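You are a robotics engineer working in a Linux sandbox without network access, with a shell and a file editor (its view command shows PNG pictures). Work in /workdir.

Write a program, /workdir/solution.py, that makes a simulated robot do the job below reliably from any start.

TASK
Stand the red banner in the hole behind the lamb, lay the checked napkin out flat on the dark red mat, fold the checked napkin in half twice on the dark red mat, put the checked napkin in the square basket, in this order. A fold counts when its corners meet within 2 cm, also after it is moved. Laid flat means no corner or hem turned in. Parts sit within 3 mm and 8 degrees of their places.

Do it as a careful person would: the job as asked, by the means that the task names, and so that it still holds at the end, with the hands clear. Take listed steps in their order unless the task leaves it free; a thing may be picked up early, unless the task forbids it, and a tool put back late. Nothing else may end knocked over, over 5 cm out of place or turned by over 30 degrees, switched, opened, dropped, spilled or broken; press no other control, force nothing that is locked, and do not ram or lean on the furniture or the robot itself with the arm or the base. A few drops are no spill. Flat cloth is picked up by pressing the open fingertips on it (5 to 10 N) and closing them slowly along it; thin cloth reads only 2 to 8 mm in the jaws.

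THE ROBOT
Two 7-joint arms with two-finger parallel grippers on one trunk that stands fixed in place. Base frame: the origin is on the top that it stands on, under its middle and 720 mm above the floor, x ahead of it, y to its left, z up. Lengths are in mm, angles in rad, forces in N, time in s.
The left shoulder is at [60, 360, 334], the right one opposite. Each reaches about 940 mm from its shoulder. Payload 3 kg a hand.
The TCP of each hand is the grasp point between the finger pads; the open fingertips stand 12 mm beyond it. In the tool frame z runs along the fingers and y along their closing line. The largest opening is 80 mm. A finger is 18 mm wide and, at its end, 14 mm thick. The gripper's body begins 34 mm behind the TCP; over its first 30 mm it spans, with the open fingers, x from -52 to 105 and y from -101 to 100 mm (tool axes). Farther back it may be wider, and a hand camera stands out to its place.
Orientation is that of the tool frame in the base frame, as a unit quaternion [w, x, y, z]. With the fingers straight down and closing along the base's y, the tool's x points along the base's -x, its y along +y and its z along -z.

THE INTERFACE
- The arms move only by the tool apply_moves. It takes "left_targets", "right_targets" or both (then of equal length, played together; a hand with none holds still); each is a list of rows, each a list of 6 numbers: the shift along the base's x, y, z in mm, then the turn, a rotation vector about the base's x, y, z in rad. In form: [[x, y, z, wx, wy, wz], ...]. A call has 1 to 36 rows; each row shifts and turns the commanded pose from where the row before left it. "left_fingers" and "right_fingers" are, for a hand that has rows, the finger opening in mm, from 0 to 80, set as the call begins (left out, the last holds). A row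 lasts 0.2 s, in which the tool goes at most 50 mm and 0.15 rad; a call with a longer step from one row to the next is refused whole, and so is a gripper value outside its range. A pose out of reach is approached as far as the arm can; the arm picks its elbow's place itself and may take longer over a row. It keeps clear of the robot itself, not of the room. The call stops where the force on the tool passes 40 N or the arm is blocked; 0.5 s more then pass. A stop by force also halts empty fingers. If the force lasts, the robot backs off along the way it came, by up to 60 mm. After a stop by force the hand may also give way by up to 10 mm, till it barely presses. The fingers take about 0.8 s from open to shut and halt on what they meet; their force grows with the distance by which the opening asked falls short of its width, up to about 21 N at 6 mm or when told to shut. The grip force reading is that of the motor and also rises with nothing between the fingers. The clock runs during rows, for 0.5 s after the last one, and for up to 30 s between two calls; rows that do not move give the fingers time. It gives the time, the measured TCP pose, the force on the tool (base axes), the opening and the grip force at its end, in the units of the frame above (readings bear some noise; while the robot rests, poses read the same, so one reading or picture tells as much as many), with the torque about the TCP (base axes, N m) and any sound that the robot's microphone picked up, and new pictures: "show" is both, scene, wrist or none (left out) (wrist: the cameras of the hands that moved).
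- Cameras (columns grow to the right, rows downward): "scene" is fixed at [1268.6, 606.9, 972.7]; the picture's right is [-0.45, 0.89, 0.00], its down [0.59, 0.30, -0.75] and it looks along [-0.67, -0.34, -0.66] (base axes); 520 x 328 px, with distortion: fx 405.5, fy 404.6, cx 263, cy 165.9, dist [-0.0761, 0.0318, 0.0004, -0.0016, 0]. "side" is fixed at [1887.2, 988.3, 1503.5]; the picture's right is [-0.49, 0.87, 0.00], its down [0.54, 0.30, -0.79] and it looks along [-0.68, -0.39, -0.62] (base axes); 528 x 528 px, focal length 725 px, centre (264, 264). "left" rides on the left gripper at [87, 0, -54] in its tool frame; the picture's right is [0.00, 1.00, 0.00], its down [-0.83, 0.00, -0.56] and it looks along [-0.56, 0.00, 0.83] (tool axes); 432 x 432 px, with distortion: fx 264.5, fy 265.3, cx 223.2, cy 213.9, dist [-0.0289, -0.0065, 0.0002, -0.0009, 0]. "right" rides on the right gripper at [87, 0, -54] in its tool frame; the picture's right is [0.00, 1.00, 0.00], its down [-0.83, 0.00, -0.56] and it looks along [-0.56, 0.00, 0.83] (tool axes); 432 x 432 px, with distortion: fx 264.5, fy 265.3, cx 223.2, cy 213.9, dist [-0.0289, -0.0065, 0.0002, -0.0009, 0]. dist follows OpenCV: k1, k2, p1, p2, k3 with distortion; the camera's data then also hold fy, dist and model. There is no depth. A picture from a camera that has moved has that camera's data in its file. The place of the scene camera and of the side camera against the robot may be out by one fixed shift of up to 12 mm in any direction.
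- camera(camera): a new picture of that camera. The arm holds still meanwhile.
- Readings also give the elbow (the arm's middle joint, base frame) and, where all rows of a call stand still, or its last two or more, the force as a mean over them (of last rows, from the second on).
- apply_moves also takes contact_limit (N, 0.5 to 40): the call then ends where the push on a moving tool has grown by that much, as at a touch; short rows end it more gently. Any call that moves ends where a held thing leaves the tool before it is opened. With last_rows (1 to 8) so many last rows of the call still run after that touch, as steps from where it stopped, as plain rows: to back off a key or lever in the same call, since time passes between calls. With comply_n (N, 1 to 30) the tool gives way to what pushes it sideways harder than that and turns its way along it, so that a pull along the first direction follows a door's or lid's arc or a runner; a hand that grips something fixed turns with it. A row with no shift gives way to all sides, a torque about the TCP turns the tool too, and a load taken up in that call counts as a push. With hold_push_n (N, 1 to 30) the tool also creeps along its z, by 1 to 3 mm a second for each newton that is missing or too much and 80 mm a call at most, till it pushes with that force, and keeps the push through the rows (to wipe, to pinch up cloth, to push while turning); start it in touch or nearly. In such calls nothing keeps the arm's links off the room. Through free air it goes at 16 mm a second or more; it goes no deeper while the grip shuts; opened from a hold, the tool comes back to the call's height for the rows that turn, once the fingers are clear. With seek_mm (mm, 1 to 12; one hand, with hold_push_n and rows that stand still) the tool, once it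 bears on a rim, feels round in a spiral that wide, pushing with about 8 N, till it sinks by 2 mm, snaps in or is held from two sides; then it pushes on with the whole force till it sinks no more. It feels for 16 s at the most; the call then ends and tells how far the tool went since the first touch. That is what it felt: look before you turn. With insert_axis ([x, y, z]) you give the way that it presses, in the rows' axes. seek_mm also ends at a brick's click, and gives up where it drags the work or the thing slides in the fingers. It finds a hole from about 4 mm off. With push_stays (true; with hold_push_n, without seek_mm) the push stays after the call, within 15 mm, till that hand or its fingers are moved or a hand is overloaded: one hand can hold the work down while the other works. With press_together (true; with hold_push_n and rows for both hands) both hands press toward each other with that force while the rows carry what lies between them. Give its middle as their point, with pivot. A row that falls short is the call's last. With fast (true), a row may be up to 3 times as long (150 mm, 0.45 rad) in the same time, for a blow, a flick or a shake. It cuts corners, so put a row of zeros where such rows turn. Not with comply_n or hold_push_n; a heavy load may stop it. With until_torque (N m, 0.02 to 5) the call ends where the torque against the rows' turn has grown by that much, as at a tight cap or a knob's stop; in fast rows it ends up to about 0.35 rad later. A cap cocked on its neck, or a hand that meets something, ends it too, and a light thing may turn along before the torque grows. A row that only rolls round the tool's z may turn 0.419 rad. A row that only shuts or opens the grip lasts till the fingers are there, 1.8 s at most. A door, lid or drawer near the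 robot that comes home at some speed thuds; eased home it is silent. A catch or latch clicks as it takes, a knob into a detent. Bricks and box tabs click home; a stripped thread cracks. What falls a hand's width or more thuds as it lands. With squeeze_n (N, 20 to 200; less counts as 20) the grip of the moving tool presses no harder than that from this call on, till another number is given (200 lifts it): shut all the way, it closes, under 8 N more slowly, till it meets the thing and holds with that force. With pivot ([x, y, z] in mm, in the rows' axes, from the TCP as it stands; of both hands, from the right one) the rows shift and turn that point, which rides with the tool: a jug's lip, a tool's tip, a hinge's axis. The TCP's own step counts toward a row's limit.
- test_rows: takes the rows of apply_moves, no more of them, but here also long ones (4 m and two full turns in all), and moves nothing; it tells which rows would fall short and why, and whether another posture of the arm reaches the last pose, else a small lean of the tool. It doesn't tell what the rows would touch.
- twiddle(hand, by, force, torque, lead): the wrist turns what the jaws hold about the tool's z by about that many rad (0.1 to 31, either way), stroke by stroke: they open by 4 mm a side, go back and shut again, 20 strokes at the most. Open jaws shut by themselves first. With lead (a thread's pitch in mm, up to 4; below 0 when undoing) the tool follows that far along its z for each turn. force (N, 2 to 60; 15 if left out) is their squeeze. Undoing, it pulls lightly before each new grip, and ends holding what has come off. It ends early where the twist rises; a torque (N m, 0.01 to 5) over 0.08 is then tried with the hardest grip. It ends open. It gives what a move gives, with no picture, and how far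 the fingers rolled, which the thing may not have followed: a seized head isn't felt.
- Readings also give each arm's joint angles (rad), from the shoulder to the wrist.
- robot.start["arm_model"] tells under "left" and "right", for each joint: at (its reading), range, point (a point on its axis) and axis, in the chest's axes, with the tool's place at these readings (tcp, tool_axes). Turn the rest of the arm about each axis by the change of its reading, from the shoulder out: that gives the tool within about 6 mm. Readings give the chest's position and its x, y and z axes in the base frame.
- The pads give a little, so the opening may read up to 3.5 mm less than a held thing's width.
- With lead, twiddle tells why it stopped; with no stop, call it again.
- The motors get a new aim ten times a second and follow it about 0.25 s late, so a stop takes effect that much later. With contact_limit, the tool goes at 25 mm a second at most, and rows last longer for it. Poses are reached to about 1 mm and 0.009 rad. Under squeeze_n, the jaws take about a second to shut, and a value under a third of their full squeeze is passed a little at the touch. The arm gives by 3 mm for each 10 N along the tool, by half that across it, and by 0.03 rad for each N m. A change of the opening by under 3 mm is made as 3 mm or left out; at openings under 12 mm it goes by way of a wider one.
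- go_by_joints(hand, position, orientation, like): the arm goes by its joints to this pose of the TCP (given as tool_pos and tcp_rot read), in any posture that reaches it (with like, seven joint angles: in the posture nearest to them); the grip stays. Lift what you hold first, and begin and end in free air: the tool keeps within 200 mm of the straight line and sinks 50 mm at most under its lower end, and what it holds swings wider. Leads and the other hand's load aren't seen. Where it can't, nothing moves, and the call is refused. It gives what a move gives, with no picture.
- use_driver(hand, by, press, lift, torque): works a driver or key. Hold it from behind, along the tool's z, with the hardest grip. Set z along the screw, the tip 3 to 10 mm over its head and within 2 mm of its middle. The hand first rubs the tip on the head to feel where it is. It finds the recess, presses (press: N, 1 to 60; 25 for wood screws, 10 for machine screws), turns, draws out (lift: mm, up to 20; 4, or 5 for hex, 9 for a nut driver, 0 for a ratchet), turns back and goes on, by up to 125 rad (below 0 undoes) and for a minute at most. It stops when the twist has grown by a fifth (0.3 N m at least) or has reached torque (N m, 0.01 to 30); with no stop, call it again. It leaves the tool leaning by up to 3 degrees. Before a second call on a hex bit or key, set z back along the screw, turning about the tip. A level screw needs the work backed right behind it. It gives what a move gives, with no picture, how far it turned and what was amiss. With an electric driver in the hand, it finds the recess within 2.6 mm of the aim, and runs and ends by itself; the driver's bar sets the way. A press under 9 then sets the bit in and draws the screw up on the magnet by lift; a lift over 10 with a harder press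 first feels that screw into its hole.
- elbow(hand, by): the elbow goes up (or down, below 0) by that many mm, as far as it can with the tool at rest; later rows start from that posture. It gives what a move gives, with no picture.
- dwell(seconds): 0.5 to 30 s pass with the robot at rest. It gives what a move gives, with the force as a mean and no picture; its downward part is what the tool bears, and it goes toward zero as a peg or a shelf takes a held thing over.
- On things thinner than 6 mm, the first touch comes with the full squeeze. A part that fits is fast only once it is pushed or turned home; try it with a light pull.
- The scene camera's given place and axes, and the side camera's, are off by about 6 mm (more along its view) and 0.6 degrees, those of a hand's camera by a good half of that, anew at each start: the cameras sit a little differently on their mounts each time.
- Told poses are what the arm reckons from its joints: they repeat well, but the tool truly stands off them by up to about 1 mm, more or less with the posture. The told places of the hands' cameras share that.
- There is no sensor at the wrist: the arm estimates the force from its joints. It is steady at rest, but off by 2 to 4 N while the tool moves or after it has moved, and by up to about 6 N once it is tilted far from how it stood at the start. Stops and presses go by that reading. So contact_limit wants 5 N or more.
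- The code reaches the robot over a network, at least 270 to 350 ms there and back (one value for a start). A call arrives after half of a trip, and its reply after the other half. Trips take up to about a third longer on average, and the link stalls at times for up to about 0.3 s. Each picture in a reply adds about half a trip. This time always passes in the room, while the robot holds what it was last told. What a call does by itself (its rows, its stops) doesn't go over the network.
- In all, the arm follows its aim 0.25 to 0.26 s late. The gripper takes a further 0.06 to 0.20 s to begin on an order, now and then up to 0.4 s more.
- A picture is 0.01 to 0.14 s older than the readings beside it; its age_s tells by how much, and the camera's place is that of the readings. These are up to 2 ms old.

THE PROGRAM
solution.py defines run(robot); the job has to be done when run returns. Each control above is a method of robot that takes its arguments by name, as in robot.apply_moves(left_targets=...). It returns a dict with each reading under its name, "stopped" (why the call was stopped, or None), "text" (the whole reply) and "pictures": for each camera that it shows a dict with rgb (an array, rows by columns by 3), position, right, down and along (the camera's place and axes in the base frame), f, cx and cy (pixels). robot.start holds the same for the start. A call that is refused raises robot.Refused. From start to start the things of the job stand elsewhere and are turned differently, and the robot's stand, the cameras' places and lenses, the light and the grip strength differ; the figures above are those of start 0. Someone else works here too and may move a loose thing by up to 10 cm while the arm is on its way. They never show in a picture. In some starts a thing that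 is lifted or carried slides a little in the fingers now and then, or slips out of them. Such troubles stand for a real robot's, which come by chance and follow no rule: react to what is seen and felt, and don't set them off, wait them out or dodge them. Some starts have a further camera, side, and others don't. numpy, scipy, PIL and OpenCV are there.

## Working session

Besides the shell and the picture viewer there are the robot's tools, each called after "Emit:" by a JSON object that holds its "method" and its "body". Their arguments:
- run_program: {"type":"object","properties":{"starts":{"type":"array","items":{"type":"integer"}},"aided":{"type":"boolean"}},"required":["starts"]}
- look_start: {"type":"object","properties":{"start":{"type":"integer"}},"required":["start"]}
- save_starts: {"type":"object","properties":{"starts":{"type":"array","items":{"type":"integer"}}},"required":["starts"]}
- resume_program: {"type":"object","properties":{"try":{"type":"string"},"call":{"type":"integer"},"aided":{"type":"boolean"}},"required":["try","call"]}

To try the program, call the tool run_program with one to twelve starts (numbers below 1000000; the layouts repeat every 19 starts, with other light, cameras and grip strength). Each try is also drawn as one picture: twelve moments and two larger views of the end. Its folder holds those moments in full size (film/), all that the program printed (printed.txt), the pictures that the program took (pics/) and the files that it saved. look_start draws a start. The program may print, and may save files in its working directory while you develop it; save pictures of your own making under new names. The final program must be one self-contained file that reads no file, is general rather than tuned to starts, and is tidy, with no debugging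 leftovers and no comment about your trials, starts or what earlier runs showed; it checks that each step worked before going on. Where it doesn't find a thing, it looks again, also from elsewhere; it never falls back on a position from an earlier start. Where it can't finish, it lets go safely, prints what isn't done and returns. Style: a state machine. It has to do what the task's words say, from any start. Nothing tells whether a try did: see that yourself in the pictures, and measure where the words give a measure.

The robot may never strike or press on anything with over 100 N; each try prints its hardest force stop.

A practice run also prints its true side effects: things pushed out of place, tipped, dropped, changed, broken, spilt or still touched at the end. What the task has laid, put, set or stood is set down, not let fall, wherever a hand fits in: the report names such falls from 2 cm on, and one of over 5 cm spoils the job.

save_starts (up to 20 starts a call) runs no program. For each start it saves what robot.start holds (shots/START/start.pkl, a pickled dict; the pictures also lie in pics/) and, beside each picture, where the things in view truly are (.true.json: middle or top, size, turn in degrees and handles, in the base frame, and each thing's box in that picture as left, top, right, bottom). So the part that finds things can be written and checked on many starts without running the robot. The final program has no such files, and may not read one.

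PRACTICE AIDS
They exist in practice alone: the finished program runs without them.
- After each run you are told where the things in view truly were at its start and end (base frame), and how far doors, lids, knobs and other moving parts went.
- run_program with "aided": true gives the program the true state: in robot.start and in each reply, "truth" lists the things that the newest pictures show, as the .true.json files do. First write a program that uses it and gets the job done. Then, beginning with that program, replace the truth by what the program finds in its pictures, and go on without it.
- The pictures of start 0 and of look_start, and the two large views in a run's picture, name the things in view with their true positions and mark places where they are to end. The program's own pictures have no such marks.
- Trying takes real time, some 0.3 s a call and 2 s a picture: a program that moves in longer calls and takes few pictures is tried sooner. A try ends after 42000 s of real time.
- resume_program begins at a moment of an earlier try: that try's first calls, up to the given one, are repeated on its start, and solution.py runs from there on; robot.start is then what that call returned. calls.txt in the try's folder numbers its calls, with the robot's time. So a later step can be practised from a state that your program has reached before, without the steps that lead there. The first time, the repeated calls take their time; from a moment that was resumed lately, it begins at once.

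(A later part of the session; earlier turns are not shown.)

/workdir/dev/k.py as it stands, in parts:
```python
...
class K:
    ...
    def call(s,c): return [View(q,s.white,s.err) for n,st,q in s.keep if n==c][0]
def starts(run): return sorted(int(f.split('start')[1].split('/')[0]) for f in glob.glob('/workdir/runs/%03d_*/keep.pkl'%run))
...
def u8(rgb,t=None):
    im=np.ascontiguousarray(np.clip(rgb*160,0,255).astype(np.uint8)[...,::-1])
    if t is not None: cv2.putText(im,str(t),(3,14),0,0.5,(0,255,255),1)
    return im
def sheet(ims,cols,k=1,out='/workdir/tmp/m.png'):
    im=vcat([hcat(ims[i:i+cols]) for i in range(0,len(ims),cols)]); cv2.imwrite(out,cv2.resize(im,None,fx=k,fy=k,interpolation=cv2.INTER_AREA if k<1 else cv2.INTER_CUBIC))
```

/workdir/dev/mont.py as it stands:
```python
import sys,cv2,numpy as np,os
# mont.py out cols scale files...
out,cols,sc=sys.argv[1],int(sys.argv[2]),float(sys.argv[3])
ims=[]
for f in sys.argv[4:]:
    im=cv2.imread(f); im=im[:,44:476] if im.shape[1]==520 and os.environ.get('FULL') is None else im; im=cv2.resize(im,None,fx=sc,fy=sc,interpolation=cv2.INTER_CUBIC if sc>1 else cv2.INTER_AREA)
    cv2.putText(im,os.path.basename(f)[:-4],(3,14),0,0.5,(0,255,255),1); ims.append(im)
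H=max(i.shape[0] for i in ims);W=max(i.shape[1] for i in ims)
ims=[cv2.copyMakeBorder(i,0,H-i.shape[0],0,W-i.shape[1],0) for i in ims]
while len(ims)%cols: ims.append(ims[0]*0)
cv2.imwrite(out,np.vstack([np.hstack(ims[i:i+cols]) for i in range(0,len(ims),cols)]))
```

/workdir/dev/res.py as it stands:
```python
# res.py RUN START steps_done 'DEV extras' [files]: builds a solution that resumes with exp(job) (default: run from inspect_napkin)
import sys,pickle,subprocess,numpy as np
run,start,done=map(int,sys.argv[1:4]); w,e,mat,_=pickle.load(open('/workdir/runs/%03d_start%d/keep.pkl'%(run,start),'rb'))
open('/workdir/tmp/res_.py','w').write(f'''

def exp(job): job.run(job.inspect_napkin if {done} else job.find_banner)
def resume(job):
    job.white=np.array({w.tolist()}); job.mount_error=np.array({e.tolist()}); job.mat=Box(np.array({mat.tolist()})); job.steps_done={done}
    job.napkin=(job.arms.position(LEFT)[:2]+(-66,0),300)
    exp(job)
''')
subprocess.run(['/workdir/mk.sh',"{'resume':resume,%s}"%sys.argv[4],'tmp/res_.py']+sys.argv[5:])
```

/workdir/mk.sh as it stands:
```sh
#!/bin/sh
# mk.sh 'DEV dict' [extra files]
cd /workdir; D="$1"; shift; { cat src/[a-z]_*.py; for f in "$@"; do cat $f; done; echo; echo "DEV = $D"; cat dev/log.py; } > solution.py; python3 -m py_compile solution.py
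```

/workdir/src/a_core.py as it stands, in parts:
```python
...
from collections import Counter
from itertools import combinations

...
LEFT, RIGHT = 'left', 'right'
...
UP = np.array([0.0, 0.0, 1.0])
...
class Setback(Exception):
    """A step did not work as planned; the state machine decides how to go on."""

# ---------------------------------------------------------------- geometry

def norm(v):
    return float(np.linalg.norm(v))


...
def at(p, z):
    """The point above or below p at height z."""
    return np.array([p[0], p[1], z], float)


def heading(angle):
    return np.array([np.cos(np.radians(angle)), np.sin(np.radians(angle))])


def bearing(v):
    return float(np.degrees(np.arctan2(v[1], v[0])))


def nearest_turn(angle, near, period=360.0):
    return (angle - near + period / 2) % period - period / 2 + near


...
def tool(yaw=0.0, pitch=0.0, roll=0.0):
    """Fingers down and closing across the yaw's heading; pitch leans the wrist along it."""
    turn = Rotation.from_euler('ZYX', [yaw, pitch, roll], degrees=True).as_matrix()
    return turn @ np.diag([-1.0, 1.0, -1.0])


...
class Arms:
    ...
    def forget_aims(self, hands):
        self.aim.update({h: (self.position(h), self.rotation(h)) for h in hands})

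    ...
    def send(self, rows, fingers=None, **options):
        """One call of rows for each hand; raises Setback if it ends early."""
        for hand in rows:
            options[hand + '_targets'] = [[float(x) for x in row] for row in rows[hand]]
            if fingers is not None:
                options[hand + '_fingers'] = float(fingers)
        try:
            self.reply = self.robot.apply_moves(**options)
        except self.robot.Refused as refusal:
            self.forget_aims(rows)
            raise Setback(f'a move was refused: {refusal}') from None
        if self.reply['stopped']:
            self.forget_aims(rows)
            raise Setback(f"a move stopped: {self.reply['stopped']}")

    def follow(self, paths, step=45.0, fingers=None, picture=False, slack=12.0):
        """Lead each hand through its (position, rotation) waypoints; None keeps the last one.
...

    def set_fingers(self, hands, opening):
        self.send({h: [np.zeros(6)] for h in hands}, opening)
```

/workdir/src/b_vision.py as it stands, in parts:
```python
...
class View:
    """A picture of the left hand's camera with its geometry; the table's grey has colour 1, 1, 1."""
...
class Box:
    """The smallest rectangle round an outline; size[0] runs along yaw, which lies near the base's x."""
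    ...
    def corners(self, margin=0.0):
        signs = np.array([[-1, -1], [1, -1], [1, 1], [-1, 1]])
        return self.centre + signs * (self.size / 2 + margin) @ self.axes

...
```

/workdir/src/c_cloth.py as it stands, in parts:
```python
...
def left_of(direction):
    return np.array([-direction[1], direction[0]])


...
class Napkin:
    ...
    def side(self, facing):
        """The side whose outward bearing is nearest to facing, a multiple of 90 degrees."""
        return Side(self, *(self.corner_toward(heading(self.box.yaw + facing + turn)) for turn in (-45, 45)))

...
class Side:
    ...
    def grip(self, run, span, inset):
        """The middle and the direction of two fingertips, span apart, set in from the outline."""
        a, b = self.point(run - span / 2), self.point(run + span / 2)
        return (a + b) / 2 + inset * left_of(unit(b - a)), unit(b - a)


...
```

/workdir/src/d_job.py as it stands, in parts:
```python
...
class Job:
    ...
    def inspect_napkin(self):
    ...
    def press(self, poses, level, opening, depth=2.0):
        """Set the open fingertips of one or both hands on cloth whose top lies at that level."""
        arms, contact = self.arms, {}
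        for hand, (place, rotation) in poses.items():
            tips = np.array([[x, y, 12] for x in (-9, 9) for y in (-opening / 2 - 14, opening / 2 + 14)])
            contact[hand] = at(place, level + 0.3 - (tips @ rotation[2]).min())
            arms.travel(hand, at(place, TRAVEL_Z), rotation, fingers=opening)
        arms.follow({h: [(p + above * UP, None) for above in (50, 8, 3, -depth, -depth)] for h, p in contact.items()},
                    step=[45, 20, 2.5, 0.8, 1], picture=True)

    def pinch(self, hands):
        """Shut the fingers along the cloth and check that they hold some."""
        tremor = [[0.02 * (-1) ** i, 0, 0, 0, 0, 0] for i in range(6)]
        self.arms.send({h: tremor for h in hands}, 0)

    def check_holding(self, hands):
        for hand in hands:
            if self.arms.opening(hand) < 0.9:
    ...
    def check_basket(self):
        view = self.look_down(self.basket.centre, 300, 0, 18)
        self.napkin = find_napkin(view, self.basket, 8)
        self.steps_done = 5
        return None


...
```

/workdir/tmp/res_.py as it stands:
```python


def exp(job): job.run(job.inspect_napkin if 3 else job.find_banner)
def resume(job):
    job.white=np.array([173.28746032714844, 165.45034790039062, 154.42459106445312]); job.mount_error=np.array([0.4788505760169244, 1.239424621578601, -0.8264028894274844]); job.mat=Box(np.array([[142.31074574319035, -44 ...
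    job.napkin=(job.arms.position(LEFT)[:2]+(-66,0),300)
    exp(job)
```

View /workdir/tmp/m.png

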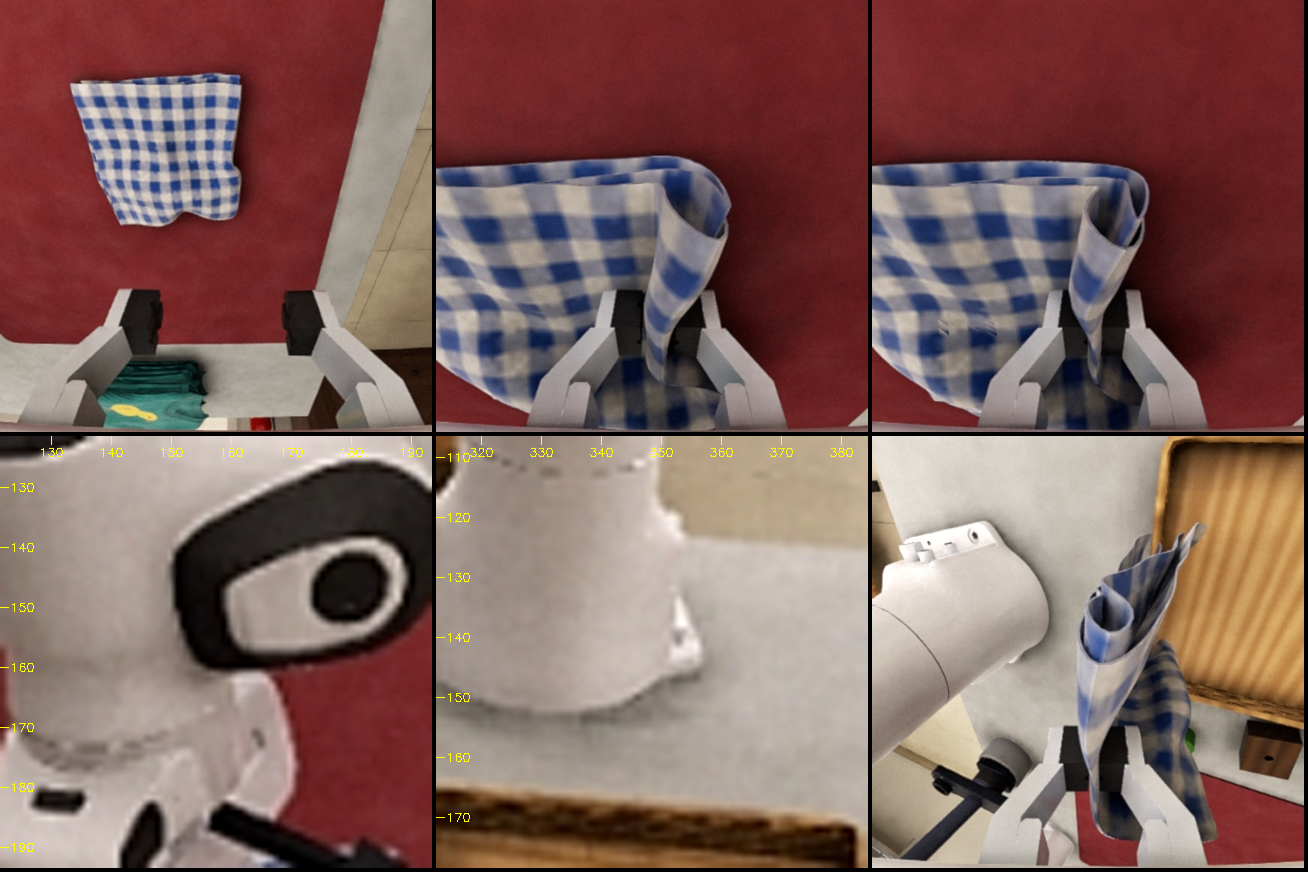

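```bash
cd /workdir; python3 - <<'E'
s=open('src/a_core.py').read()
s=s.replace('''    def set_fingers(self, hands, opening):
        self.send({h: [np.zeros(6)] for h in hands}, opening)
''','''    def set_fingers(self, hands, opening):
        self.send({h: [np.zeros(6)] for h in hands}, opening)

    def close_along(self, shifts, opening):
        """Shut the fingers in steps while each hand shifts, as when one fingertip is to stand still."""
        steps = int(np.ceil(opening / 12))
        for left in np.linspace(opening, 0, steps + 1)[1:]:
            with suppress(Slipped):
                self.follow({h: [(self.aim[h][0] + d / steps, None), (None, None)] for h, d in shifts.items()},
                            fingers=left)
''')
s=s.replace('''            raise Setback(f"a move stopped: {self.reply['stopped']}")''','''            kind = Slipped if 'left the tool' in self.reply['stopped'] else Setback
            raise kind(self.reply['stopped'].split(';')[0])''')
s=s.replace('''

# ---------------------------------------------------------------- geometry''','''

class Slipped(Setback):
    """The robot stopped because something left the fingers."""


# ---------------------------------------------------------------- geometry''')
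s=s.replace("from itertools","from contextlib import suppress\nfrom itertools")
open('src/a_core.py','w').write(s)
s=open('src/d_job.py').read()
s=s.replace('''        arms.follow({h: [(p + above * UP, None) for above in (50, 8, 3, -depth, -depth)] for h, p in contact.items()},
                    step=[45, 20, 2.5, 0.8, 1], picture=True)''','''        arms.follow({h: [(p + 40 * UP, None)] * 3 for h, p in contact.items()})
        arms.forget_aims(poses)
        arms.follow({h: [(p + above * UP, poses[h][1]) for above in (8, 3, -depth, -depth)] for h, p in contact.items()},
                    step=[16, 2.5, 0.8, 1], picture=True)''')
s=s.replace('''        self.arms.send({h: tremor for h in hands}, 0)''','''        try:
            self.arms.send({h: tremor for h in hands}, 0)
        except Slipped:
            self.arms.set_fingers(hands, 0)''')
open('src/d_job.py','w').write(s)
E
cat > dev/x1.py <<'E'

def tow(path, head, trail=60, step=15):
    from scipy.interpolate import splprep, splev
    P=np.array(path,float); run=np.r_[0,np.cumsum(np.linalg.norm(np.diff(P,axis=0),axis=1))]
    pts=np.stack([np.interp(np.arange(step,run[-1]+step,step),run,c) for c in P.T],1)
    tail=P[0]-trail*heading(head); out=[]
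    for p in pts:
        head=nearest_turn(bearing(p-tail),head); tail=p-trail*heading(head); out.append((p,head))
    return out
def exp(job):
    arms=job.arms; STATE[0]='x'; opening=48
    job.inspect_napkin(); STATE[0]='x'
    crease = job.napkin.side(0)
    place, _ = crease.grip(crease.length / 2 + 10, 30, 36 - opening / 2)
    inward = left_of(crease.along)
    job.press({LEFT: (place, tool(bearing(crease.along) - 180))}, 7, opening, depth=0.5)
    arms.close_along({LEFT: at(inward*24,0)},opening); job.pinch([LEFT])
    p0=arms.aim[LEFT][0][:2]
    T=tow([p0,p0+(40,5),(630,-50),(650,20),(655,330),(645,395),(610,420),(500,420)],bearing(-inward))
    n=len(T)//4+1
    for i in range(0,len(T),n):
        arms.follow({LEFT:[(at(p,26),tool(h-90)) for p,h in T[i:i+n]]},step=16,picture=True)
    arms.follow({LEFT:[((492,420,52),tool(90)),((430,420,52),None)]},step=10,picture=True)
    arms.follow({LEFT:[((370,420,45),tool(90,0,5))]},step=10,picture=True)
    arms.follow({LEFT:[((305,420,32),tool(90,0,14))]},step=8,picture=True)
    arms.set_fingers([LEFT],24)
    job.basket=Box(np.array([[251,303],[471,303],[471,523],[251,523.]])); job.check_basket()
E
python3 dev/res.py 31 113 3 "" dev/x1.py
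cat > dev/lg.sh <<'E'
#!/bin/sh
# lg.sh RUN_startS [tail]
grep -v "dark red\|easter\|lamb\|square bas\|block" /workdir/runs/$1/log.txt | sed 's/d01,23,03,12,02,13=//; s/ corners.*//' | cut -c1-150 | tail -${2:-40}
E
chmod +x dev/lg.sh
cat > dev/pp.py <<'E'
# pp.py RUN START state [cols] [scale]: all left pictures of a state
from k import *
k=K(int(sys.argv[1]),int(sys.argv[2])); sts=sys.argv[3].split(',')
sheet([u8(View(q,k.white,k.err).rgb,n) for n,st,q in k.keep if (st in sts or str(n) in sts) and 'left' in q['pictures']],int((sys.argv+[4])[4]),float(sys.argv[5]) if len(sys.argv)>5 else .75)
E
```

```text
(no output)
```

Emit:
{"method": "resume_program", "body": {"try": "031_start113", "call": 69, "aided": true}}

```text
start 113: the program ran to its end; ended at 261 s after 16 calls; force stops 1, the hardest at 47 N; side effects: napkin basket is still touched; checked napkin is still touched; picture: runs/033_start113/film.png
truly, at the start (base frame, mm): plaster lamb middle [271.0, 226.0, 40.0], turned 153.0 degrees; easter banner middle [408.0, 218.0, 73.0], turned -81.0 degrees; checked napkin middle [599.0, 322.0, 11.0], its own corners [[504.0, 440.0, 1.0], [507.0, 224.0, 1.0], [690.0, 192.0, 1.0], [683.0, 427.0, 1.0]], 48% lying open; dark red mat top [406.0, -148.0, 4.0], turned -91.0 degrees; square basket top [361.0, 413.0, 5.0], turned -90.0 degrees; square basket middle [361.0, 413.0, 15.0], turned -90.0 degrees; white egg middle [546.0, 742.0, 71.0], turned 0.0 degrees; dye bowl middle [290.0, 750.0, 80.0], turned 0.0 degrees; white egg middle [494.0, 794.0, 71.0], turned 0.0 degrees; boiled egg tray middle [520.0, 820.0, 50.0], turned 90.0 degrees; white egg middle [546.0, 846.0, 71.0], turned 0.0 degrees; dark red mat middle [406.0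, -148.0, 2.0], turned -91.0 degrees; banner block middle [404.0, 245.0, 12.0], turned -81.0 degrees
truly, at the end (base frame, mm): plaster lamb middle [270.0, 226.0, 40.0], turned 153.0 degrees; easter banner middle [333.0, 191.0, 71.0], turned -31.0 degrees; checked napkin middle [397.0, 435.0, 15.0], its own corners [[461.0, 357.0, 1.0], [452.0, 359.0, 3.0], [453.0, 362.0, 2.0], [457.0, 362.0, 2.0]], 21% lying open; dark red mat top [406.0, -148.0, 4.0], turned -91.0 degrees; square basket top [238.0, 416.0, 5.0], turned -86.0 degrees; square basket middle [238.0, 416.0, 15.0], turned -86.0 degrees; banner block middle [404.0, 245.0, 12.0], turned -81.0 degrees; small t-shirt middle [369.0, -584.0, 52.0], its own corners (two of the hem, then the upper outer ends) [[479.0, -559.0, 55.0], [476.0, -634.0, 49.0], [397.0, -651.0, 51.0], [400.0, -521.0, 52.0]], the middle of its top edge [480.0, -582.0, 51.0], 29% lying open; folded t-shirt middle [376.0, -582.0, 31.0], turned -89.0 degrees; folded t-shirt middle [387.0, -589.0, 10.0], turned -91.0 degrees; dye bowl middle [290.0, 750.0, 80.0], turned 0.0 degrees; white egg middle [546.0, 742.0, 71.0], turned 0.0 degrees; white egg middle [494.0, 794.0, 71.0], turned 0.0 degrees; boiled egg tray middle [520.0, 820.0, 50.0], turned 90.0 degrees
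e'](job)
                        ~~~~~~~~~~~~~^^^^^
  File "solution.py", line 1031, in resume
    exp(job)
    ~~~^^^^^
  File "solution.py", line 1056, in exp
    arms.follow({LEFT:[((305,420,32),tool(90,0,14))]},step=8,picture=True)
    ~~~~~~~~~~~^^^^^^^^^^^^^^^^^^^^^^^^^^^^^^^^^^^^^^^^^^^^^^^^^^^^^^^^^^^
  File "solution.py", line 159, in follow
    self.send({h: r[first:last] for h, r in rows.items()}, None if first else fingers, **options)
    ~~~~~~~~~^^^^^^^^^^^^^^^^^^^^^^^^^^^^^^^^^^^^^^^^^^^^^^^^^^^^^^^^^^^^^^^^^^^^^^^^^^^^^^^^^^^^
  File "solution.py", line 1082, in send
    try: _send(self, rows, fingers, **o)
         ~~~~~^^^^^^^^^^^^^^^^^^^^^^^^^^
  File "solution.py", line 134, in send
    raise kind(self.reply['stopped'].split(';')[0])
<run_path>.Setback: stopped in row 7 (left hand): the force on the tool passed its limit at 47 N (the readings are from after the stop)

[0.25/8] t=260 real 188
```

```bash
cd /workdir/dev; ./lg.sh 033_start113 22; python3 pp.py 33 113 x,check_basket 5
```

```text
  #3 t227 l [555.0, -100.3, 59.7] F[0, -1, 0] w47.8 
  #4 t230 l [555.1, -100.2, 19.4] F[0, -1, 2] w47.8 
      nap 423,-37,5 416,-38,6 416,-40,5 423,-42,5 top38 open0.24 [7, 7, 5, 2, 8, 8]
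  #5 t231 l [549.0, -99.2, 19.5] F[0, -1, 0] w35.5 
  #6 t233 l [543.2, -99.1, 19.4] F[0, 0, 1] w23.8 
  #7 t234 l [537.5, -97.8, 19.9] F[1, -1, 3] w12.8 
  #8 t236 l [532.3, -98.4, 22.3] F[2, -2, 8] w7.5 
  #9 t238 l [532.3, -98.4, 22.3] F[2, -2, 8] w7.5 
  #10 t242 l [650.8, 28.5, 26.7] F[-1, -3, 2] w2.8 
      nap 544,-55,5 548,-48,7 551,-50,6 550,-54,6 top34 open0.23 [8, 4, 6, 4, 9, 6]
  #11 t246 l [652.8, 224.2, 26.0] F[0, -1, 0] w2.8 
      nap 591,103,5 592,111,7 596,111,6 597,107,6 top33 open0.23 [8, 4, 7, 4, 9, 6]
  #12 t249 l [625.0, 408.0, 26.2] F[2, -1, 0] w2.8 
      nap 609,274,1 607,282,3 611,283,2 613,280,2 top34 open0.22 [8, 4, 7, 4, 9, 6]
  #13 t253 l [498.6, 420.5, 25.4] F[0, -2, 1] w2.8 
      nap 605,336,1 597,338,3 598,342,2 602,342,2 top34 open0.22 [8, 4, 7, 4, 9, 6]
  #14 t256 l [429.2, 420.0, 52.3] F[2, -1, 0] w2.5 
      nap 540,355,1 531,356,3 532,359,2 536,360,2 top57 open0.21 [9, 4, 6, 3, 9, 6]
  #15 t258 l [368.8, 419.8, 45.5] F[0, -1, 1] w2.8 
      nap 481,355,1 472,357,3 473,360,2 477,361,2 top52 open0.22 [9, 4, 7, 3, 9, 6]
  #16 t260 l [350.8, 423.4, 44.8] F[4, 1, 1] w2.8 stopped in row 7 (left hand): the force on the tool passed its limit at 47 N (the readings are from 
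      nap 461,357,1 452,359,3 453,362,2 457,362,2 top52 open0.21 [9, 4, 6, 3, 9, 6]
```

View /workdir/tmp/m.png

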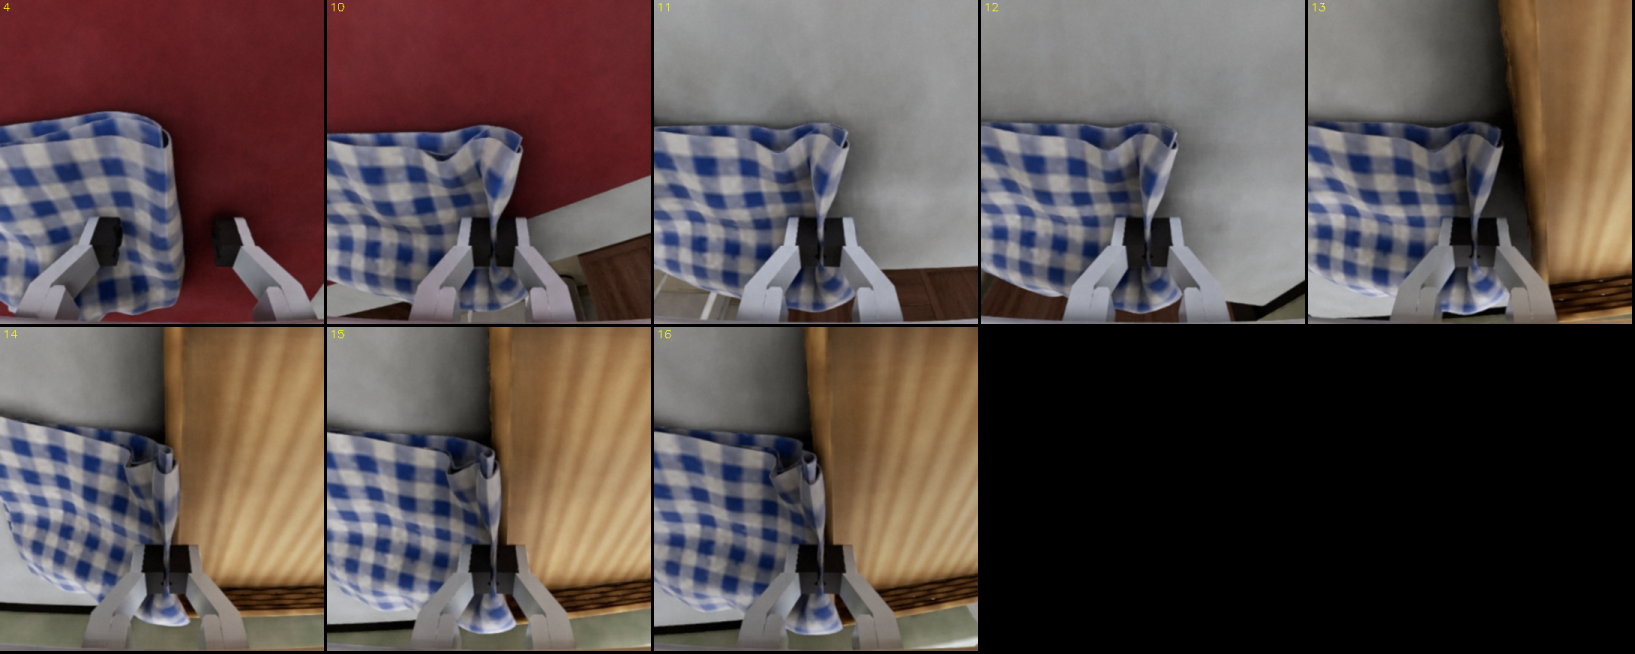

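```bash
cd /workdir; cat > dev/x2.py <<'E'

def exp(job):
    arms=job.arms; STATE[0]='x'
    for p,r in (((505,420,88),0),((450,420,88),0),((410,420,75),0),((370,420,58),5),((340,420,45),10),((305,420,34),14)):
        arms.follow({LEFT:[(p,tool(90,0,r))]},step=10,picture=True)
    arms.set_fingers([LEFT],24)
    arms.follow({LEFT:[((300,420,90),tool(90,0,20)),((400,420,200),tool(90))]},step=15)
    job.basket=Box(np.array([[251,303],[471,303],[471,523],[251,523.]])); job.check_basket()
E
python3 dev/res.py 31 113 3 "" dev/x2.py; sed -n '80,84p' runs/033_start113/calls.txt
```

```text
80 245.6 s apply_moves
81 249.4 s apply_moves
82 252.7 s apply_moves
83 255.7 s apply_moves
84 258.0 s apply_moves
```

Emit:
{"method": "resume_program", "body": {"try": "033_start113", "call": 82, "aided": true}}

```text
start 113: the program ran to its end; ended at 274 s after 9 calls; force stops 0; side effects: none; picture: runs/034_start113/film.png
truly, at the start (base frame, mm): plaster lamb middle [271.0, 226.0, 40.0], turned 153.0 degrees; easter banner middle [408.0, 218.0, 73.0], turned -81.0 degrees; checked napkin middle [599.0, 322.0, 11.0], its own corners [[504.0, 440.0, 1.0], [507.0, 224.0, 1.0], [690.0, 192.0, 1.0], [683.0, 427.0, 1.0]], 48% lying open; dark red mat top [406.0, -148.0, 4.0], turned -91.0 degrees; square basket top [361.0, 413.0, 5.0], turned -90.0 degrees; square basket middle [361.0, 413.0, 15.0], turned -90.0 degrees; white egg middle [546.0, 742.0, 71.0], turned 0.0 degrees; dye bowl middle [290.0, 750.0, 80.0], turned 0.0 degrees; white egg middle [494.0, 794.0, 71.0], turned 0.0 degrees; boiled egg tray middle [520.0, 820.0, 50.0], turned 90.0 degrees; white egg middle [546.0, 846.0, 71.0], turned 0.0 degrees; dark red mat middle [406.0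, -148.0, 2.0], turned -91.0 degrees; banner block middle [404.0, 245.0, 12.0], turned -81.0 degrees
truly, at the end (base frame, mm): plaster lamb middle [270.0, 226.0, 40.0], turned 153.0 degrees; easter banner middle [333.0, 191.0, 71.0], turned -31.0 degrees; checked napkin middle [348.0, 434.0, 9.0], its own corners [[420.0, 355.0, 6.0], [417.0, 364.0, 9.0], [416.0, 364.0, 8.0], [417.0, 363.0, 7.0]], 26% lying open; dark red mat top [406.0, -148.0, 4.0], turned -91.0 degrees; square basket top [361.0, 413.0, 5.0], turned -90.0 degrees; square basket middle [361.0, 413.0, 15.0], turned -90.0 degrees; banner block middle [404.0, 245.0, 12.0], turned -81.0 degrees; small t-shirt middle [369.0, -584.0, 52.0], its own corners (two of the hem, then the upper outer ends) [[479.0, -559.0, 55.0], [476.0, -634.0, 49.0], [397.0, -651.0, 51.0], [400.0, -521.0, 52.0]], the middle of its top edge [480.0, -582.0, 51.0], 29% lying open; folded t-shirt middle [376.0, -582.0, 31.0], turned -89.0 degrees; folded t-shirt middle [387.0, -589.0, 10.0], turned -91.0 degrees; white egg middle [546.0, 742.0, 71.0], turned 0.0 degrees; dye bowl middle [290.0, 750.0, 80.0], turned 0.0 degrees; white egg middle [494.0, 794.0, 71.0], turned 0.0 degrees
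[0.26/10] t=274 real 95
```

```bash
cd /workdir/dev; ./lg.sh 034_start113 22; python3 pp.py 34 113 x,check_basket 4
```

```text
  #1 t255 l [505.0, 419.3, 88.4] F[0, 0, 0] w2.5 
      nap 580,345,1 572,348,3 573,351,2 577,351,2 top93 open0.18 [9, 4, 7, 3, 9, 6]
  #2 t257 l [450.2, 419.2, 88.5] F[0, -1, 1] w2.5 
      nap 537,352,1 529,354,3 529,357,2 533,357,2 top93 open0.19 [8, 4, 6, 3, 9, 5]
  #3 t259 l [410.3, 419.0, 75.9] F[0, 0, 0] w2.5 
      nap 514,352,1 510,358,7 510,359,6 512,359,3 top80 open0.21 [9, 4, 8, 1, 9, 5]
  #4 t261 l [370.7, 419.0, 58.1] F[1, 0, 0] w2.5 
      nap 465,346,13 464,356,15 463,356,14 463,354,13 top63 open0.20 [10, 2, 8, 1, 10, 3]
  #5 t263 l [339.8, 419.0, 45.5] F[0, -2, 1] w2.5 
      nap 450,353,6 447,362,9 446,362,8 447,361,7 top50 open0.23 [10, 2, 9, 1, 10, 2]
  #6 t265 l [305.5, 419.3, 34.9] F[1, 0, 0] w2.5 
      nap 419,355,6 415,364,9 415,364,8 416,363,7 top41 open0.23 [10, 2, 9, 1, 10, 2]
  #7 t266 l [305.6, 419.3, 34.9] F[1, 0, 0] w23.5 
  #8 t270 l [400.8, 419.1, 200.0] F[0, 0, 0] w23.5 
== check_basket after call 8
  #9 t274 l [427.6, 413.1, 222.2] F[1, 0, 0] w80.0 
      nap 420,355,6 417,364,9 416,364,8 417,363,7 top30 open0.26 [10, 2, 9, 1, 10, 2]
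   seen share 0.243 box [155. 157.] sides [(158, 4, 77), (156, 2, 86), (145, 5, 86), (148, 7, 87)]
```

View /workdir/tmp/m.png

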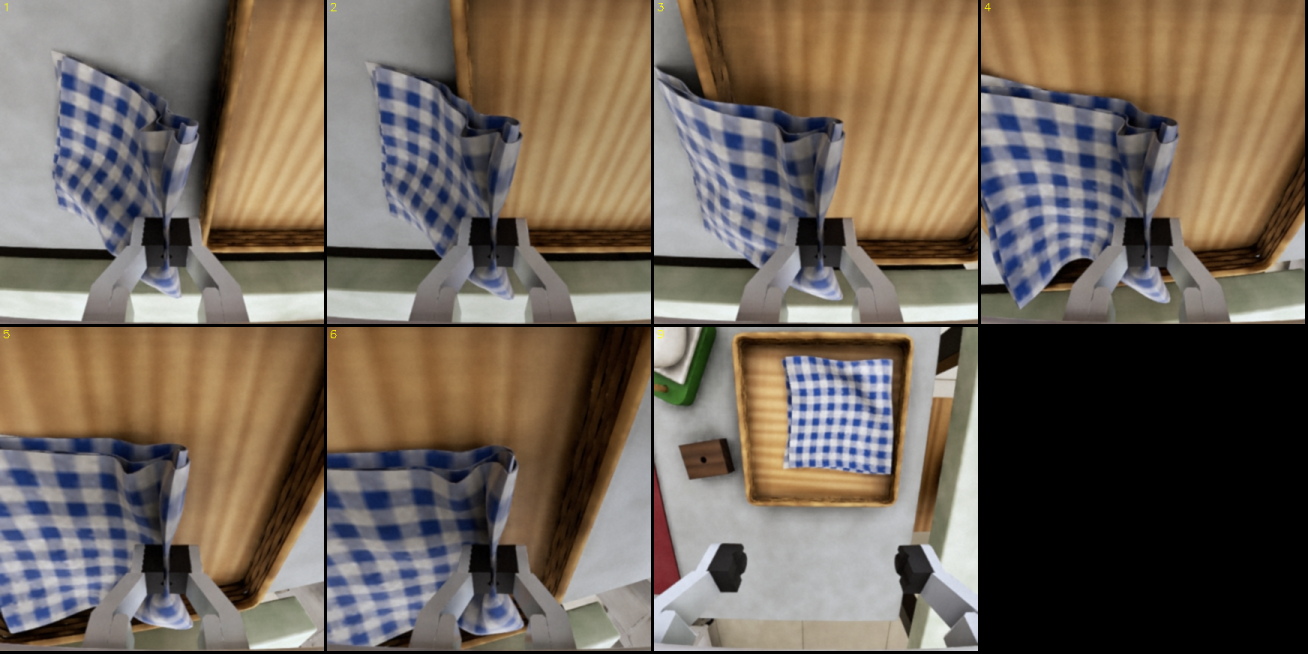

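```bash
cd /workdir/dev; for s in 101 102 109 110 112 113; do echo $s; grep -E "#(32|33|34|35|38|39) " ../runs/031_start$s/log.txt | cut -c1-110; done; sed -n '/#43 /,/#50 /p' ../runs/031_start110/log.txt | cut -c1-330; grep -A1 "#42 " ../runs/031_start110/log.txt | tail -1;  grep seen ../runs/031_start11[023]/log.txt | grep "share 0.9" | cut -c1-140; python3 -c "
from k import *
sheet([u8(K(31,s).call(32).rgb,s)[150:400,80:360] for s in starts(31)],6)"
```

```text
101
  #32 t102 l [551.2, 229.0, 17.9] F[-1, 0, 8] w36.0 | r [582.0, -15.2, 17.7] F[0, -2, 5] w36.0 
  #33 t104 l [553.7, 211.6, 17.8] F[0, 4, 6] w35.7 | r [579.6, 2.5, 17.7] F[2, -2, 6] w36.0 
  #34 t111 l [554.0, 209.9, 18.0] F[2, -2, 7] w2.1 | r [579.0, 3.6, 17.8] F[2, 1, 5] w4.1 
  #35 t113 l [553.2, 210.2, 59.3] F[1, -1, -1] w2.1 | r [578.5, 3.2, 59.9] F[0, 0, 0] w2.0 
  #38 t126 l [598.8, 54.3, 18.0] F[-4, 12, 9] w2.1 | r [597.0, -148.7, 19.2] F[2, -11, 7] w2.1 
  #39 t128 l [599.9, 54.0, 18.1] F[1, 10, 7] w35.4 | r [597.7, -148.7, 18.8] F[0, -12, 9] w35.8 
102
  #32 t100 l [545.8, 25.5, 17.5] F[-2, 3, 5] w35.8 | r [575.1, -221.8, 17.5] F[0, 0, 2] w36.0 
  #33 t102 l [549.0, 6.7, 17.6] F[-1, 4, 5] w35.8 | r [572.7, -202.7, 17.3] F[1, -2, 2] w36.0 
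  #34 t109 l [548.2, 5.5, 17.5] F[-1, 3, 6] w0.0 | r [572.5, -202.0, 17.3] F[1, -1, 2] w1.8 
  #35 t110 l [547.2, 5.7, 59.2] F[-1, 0, -2] w0.0 | r [573.2, -202.7, 60.6] F[1, -1, -2] w1.8 
  #38 t116 r [480.3, -479.5, 300.6] F[1, -1, -1] w50.2 
  #39 t118 l [515.5, -120.0, 282.0] F[-1, 1, 0] w79.8 
109
  #32 t99 l [548.6, 32.5, 17.6] F[1, 0, 4] w36.0 | r [579.3, -208.7, 17.8] F[-3, 0, 9] w35.6 
  #33 t101 l [551.3, 15.2, 17.6] F[0, 0, 5] w36.0 | r [577.9, -193.0, 17.8] F[-1, -2, 7] w35.3 
  #34 t108 l [551.6, 14.6, 17.7] F[1, 0, 4] w0.0 | r [577.2, -191.2, 18.0] F[0, 0, 7] w1.8 
  #35 t110 l [550.6, 15.4, 59.4] F[1, -2, 0] w0.0 | r [576.2, -191.7, 59.6] F[0, 1, 0] w1.8 
  #38 t116 r [478.7, -480.0, 299.7] F[0, 0, 2] w50.0 
  #39 t118 l [519.9, -114.5, 284.0] F[0, -1, 0] w79.9 
110
  #32 t99 l [543.4, 32.9, 18.1] F[0, 1, 5] w36.0 | r [580.6, -209.6, 17.7] F[-2, -1, 6] w36.0 
  #33 t101 l [546.5, 15.7, 18.2] F[0, 5, 4] w36.0 | r [578.7, -191.9, 17.8] F[1, -2, 4] w36.0 
  #34 t104 l [546.4, 13.6, 18.2] F[0, 2, 4] w1.6 | r [578.0, -190.8, 17.7] F[2, 0, 3] w1.9 
  #35 t105 l [545.1, 15.0, 59.3] F[-2, 2, -1] w1.6 | r [577.6, -191.8, 59.2] F[2, 0, 1] w1.9 
  #38 t118 l [598.3, -26.3, 19.7] F[0, 14, 10] w1.6 | r [598.1, -227.3, 18.5] F[2, -11, 4] w1.9 
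  #39 t120 l [597.6, -26.9, 18.8] F[-2, 13, 8] w36.0 | r [597.9, -227.8, 18.3] F[1, -12, 5] w35.6 
112
  #32 t96 l [541.7, 44.5, 17.6] F[-2, 0, 4] w36.0 | r [579.1, -200.2, 17.9] F[-2, 0, 5] w35.8 
  #33 t99 l [544.9, 25.8, 17.7] F[-2, 3, 4] w36.0 | r [576.4, -181.6, 17.8] F[0, -2, 3] w35.8 
  #34 t106 l [545.4, 24.5, 17.7] F[-1, 0, 3] w1.7 | r [576.1, -180.3, 17.8] F[-1, 1, 4] w2.0 
  #35 t107 l [544.0, 24.9, 59.6] F[-1, -1, 0] w1.7 | r [575.8, -181.1, 60.9] F[0, 0, 0] w2.0 
  #38 t120 l [597.7, -19.2, 18.0] F[-3, 12, 7] w1.7 | r [596.7, -221.0, 18.2] F[-1, -14, 4] w2.0 
  #39 t122 l [597.9, -19.5, 18.5] F[-1, 11, 7] w35.1 | r [597.1, -221.2, 18.9] F[0, -14, 4] w35.8 
113
  #32 t100 l [545.7, 44.6, 18.0] F[-2, 0, 7] w35.5 | r [578.8, -199.4, 17.9] F[1, -1, 4] w36.2 
  #33 t102 l [548.8, 26.9, 17.8] F[0, 2, 6] w35.5 | r [576.1, -182.5, 17.6] F[2, -3, 3] w36.2 
  #34 t105 l [548.8, 26.0, 17.8] F[-1, 0, 5] w8.2 | r [576.3, -180.7, 17.7] F[1, 0, 3] w2.2 
  #35 t106 l [547.3, 27.2, 59.3] F[1, 0, 1] w1.8 | r [575.3, -181.1, 60.1] F[0, 0, -3] w2.0 
  #38 t120 l [598.1, -16.7, 18.3] F[-4, 11, 7] w2.0 | r [596.6, -219.9, 18.7] F[1, -10, 3] w2.0 
  #39 t121 l [598.6, -17.9, 18.2] F[-1, 9, 5] w35.0 | r [597.7, -220.3, 18.8] F[2, -11, 3] w36.0 
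  #43 t135 l [343.0, -4.8, 200.6] F[0, 2, -2] w36.3 
  #44 t139 r [584.3, 4.6, 200.0] F[1, -2, 0] w36.0 
  #45 t144 l [343.1, -5.3, 17.9] F[1, 3, 7] w36.3 | r [584.2, 4.4, 17.3] F[0, -1, 2] w36.0 
      nap 613,16,4 319,10,4 330,-291,5 608,-266,5 top16 open0.96 d01,23,03,12,02,13=[294, 279, 282, 301, 418, 400]
  #46 t146 l [357.6, -5.4, 18.1] F[-2, 3, 9] w36.3 | r [568.8, 4.2, 17.7] F[2, 0, 2] w35.6 
  #47 t149 l [358.7, -5.3, 18.0] F[2, 2, 8] w1.9 | r [568.5, 4.5, 17.7] F[1, -2, 4] w1.6 
  #48 t151 l [358.9, -4.8, 59.5] F[2, 0, 1] w1.9 | r [567.9, 3.4, 60.2] F[2, -1, -2] w1.6 
  #49 t153 l [358.5, -6.3, 66.0] F[-6, 1, 4] w1.9 | r [560.4, -14.2, 73.3] F[10, 0, -3] w1.6  left hand out of reach, approached as far as the arm can: row 1 (row 1: the arm would meet the other arm; short by 8.0 mm and 0.052 rad)
  #50 t154 l [358.8, -6.2, 65.9] F[-5, 1, 2] w50.5 | r [560.5, -14.2, 73.8] F[9, -2, -2] w50.2 
      nap 614,15,5 319,10,6 330,-291,5 608,-266,5 top16 open0.96 d01,23,03,12,02,13=[295, 279, 281, 301, 417, 400]
../runs/031_start110/log.txt:   seen share 0.926 box [303. 302.] sides [(285, 15, 89), (293, 9, 64), (304, 11, 82), (279, 7, 89)] corners [[
../runs/031_start112/log.txt:   seen share 0.940 box [302. 306.] sides [(291, 7, 99), (288, 11, 76), (304, 11, 78), (285, 6, 88)] corners [[
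../runs/031_start113/log.txt:   seen share 0.948 box [308. 305.] sides [(296, 14, 98), (302, 10, 64), (303, 10, 83), (286, 6, 90)] corners [
```

View /workdir/tmp/m.png

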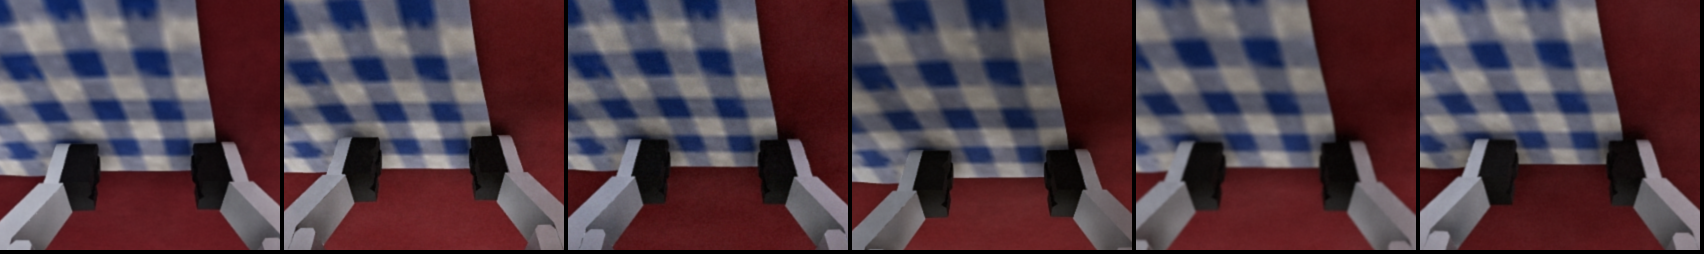

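```bash
cd /workdir/dev; for f in e5 e7 e9 e11; do echo "## $f"; sed -n '3,22p' $f.py | sed 's/; *nap(g)//; s/; *g.say([^)]*)//; s/,show=.wrist.//' | grep -v "lookat\|print" | cut -c1-170; done; cd ../runs; python3 ../dev/mont.py ../tmp/m.png 5 0.7 $(for r in 010_start2 011_start2 012_start2 013_start2 014_start2 015_start2 016_start2 017_start2 021_start2 022_start2; do cp $(ls $r/pics/*left.png | tail -1) ../tmp/r$r.png; echo ../tmp/r$r.png; done)
```

```text
## e5
    C = nap(g); mat=np.array(thing(g.truth,'dark red mat')['centre'])
    e=unit(C[0]-C[3]); out=np.array([e[1],-e[0],0])
    a,b=32,15
    pl=C[0]-a*e-b*out; pr=C[3]+a*e-b*out; Rl=tool(yaw_for(e,0)); Rr=tool(yaw_for(e,0))
    g.go('left',v3(pl,200),Rl); g.go('right',v3(pr,200),Rr)
    pinch(g,{'left':(pl,Rl),'right':(pr,Rr)},4,w=44)
    yc=mat[1]+40; hw=150-a-2
    def both(x,z): return ([x,yc+hw,z],tool(0)),([x,yc-hw,z],tool(0))
    def P(l,**k):
        b=[both(*q) for q in l]; return g.path({'left':[q[0] for q in b],'right':[q[1] for q in b]},**k)
    g.path({'left':[(v3(pl,60),None)],'right':[(v3(pr,60),None)]},step=15)
    if min(g.last['left_gripper_width'],g.last['right_gripper_width'])<0.5: return
    P([(420,250),(250,340)],step=25,show='both')
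    P([(250,295),(300,245),(480,75),(560,50)],step=20,show='both')
    P([(560,22)],step=10)
    g.grip(['left','right'],44,3)
    P([(560,80)],step=20,show='both')
    g.path({'left':[([500,50,250],tool(0,20))],'right':[([400,-500,300],tool(0))]})
## e7
    C = nap(g); R=tool(0)
    g.go('right',[430,-330,120],tool(90,-15))
    for p,w,push in [((450,-105),50,25),((505,-105),70,7)]:
        pinch(g,{'left':(p,R)},6,w=w,push=push)
        g.go('left',v3(p,55),step=15,show='both'); g.cam('right')
        if w==70:
            g.go('left',v3(p,100),tool(0,30),step=15,show='both'); g.cam('right')
            g.go('left',v3(p,190),tool(0,30),step=15,show='both'); g.cam('right')
        else:
            unpinch(g,['left'],w,24); g.cam('left')
## e9
    C = nap(g); R=tool(0)
    p=np.array([385,-108,0.]); w=50
    g.go('left',v3(p,70),R,fingers=w)
    g.go('left',v3(p,21),step=20)
    g.grip('left',w,4,hold_push_n=4)
    g.take(robot.apply_moves(left_targets=[[4,0,0,0,0,0]]*6,hold_push_n=4))
    g.go('left',v3(g.pos('left'),50))
    for sp in (130,110,90):
      for lean in (0,8,16):
        for name,L,Rr in [('y',([420,-100+sp/2,20],tool(-90,-lean)),([420,-100-sp/2,20],tool(90,-lean))),('x',([440-sp/2,-100,20],tool(0,-lean)),([440+sp/2,-100,20],tool(
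            a={}
            for h,(P,Q) in (('left',L),('right',Rr)):
                out=np.array(P)-np.array([420 if name=='y' else 440,-100,20]); P1=np.array(P)+unit(out)*80+[0,0,100]
                a[h+'_targets']=[np.r_[P1-g.pos(h), Rot.from_matrix(Q@g.rot(h).T).as_rotvec()].tolist(), np.r_[P-P1,0,0,0].tolist()]
## e11
    C = nap(g)
    pl=np.array([404,36,0.]); Rl=tool(-104,-12)
    pr=np.array([393,-243,0.]); Rr=tool(0,0,1.5)
    g.path({'left':[(v3(pl,150),Rl)],'right':[(v3(pr,150),Rr)]})
    pinch(g,{'left':(pl,Rl),'right':(pr,Rr)},7,w=40,push=10)
    g.path({'left':[(v3(pl,60),Rl)],'right':[(v3(pr,60),Rr)]},step=15)
```

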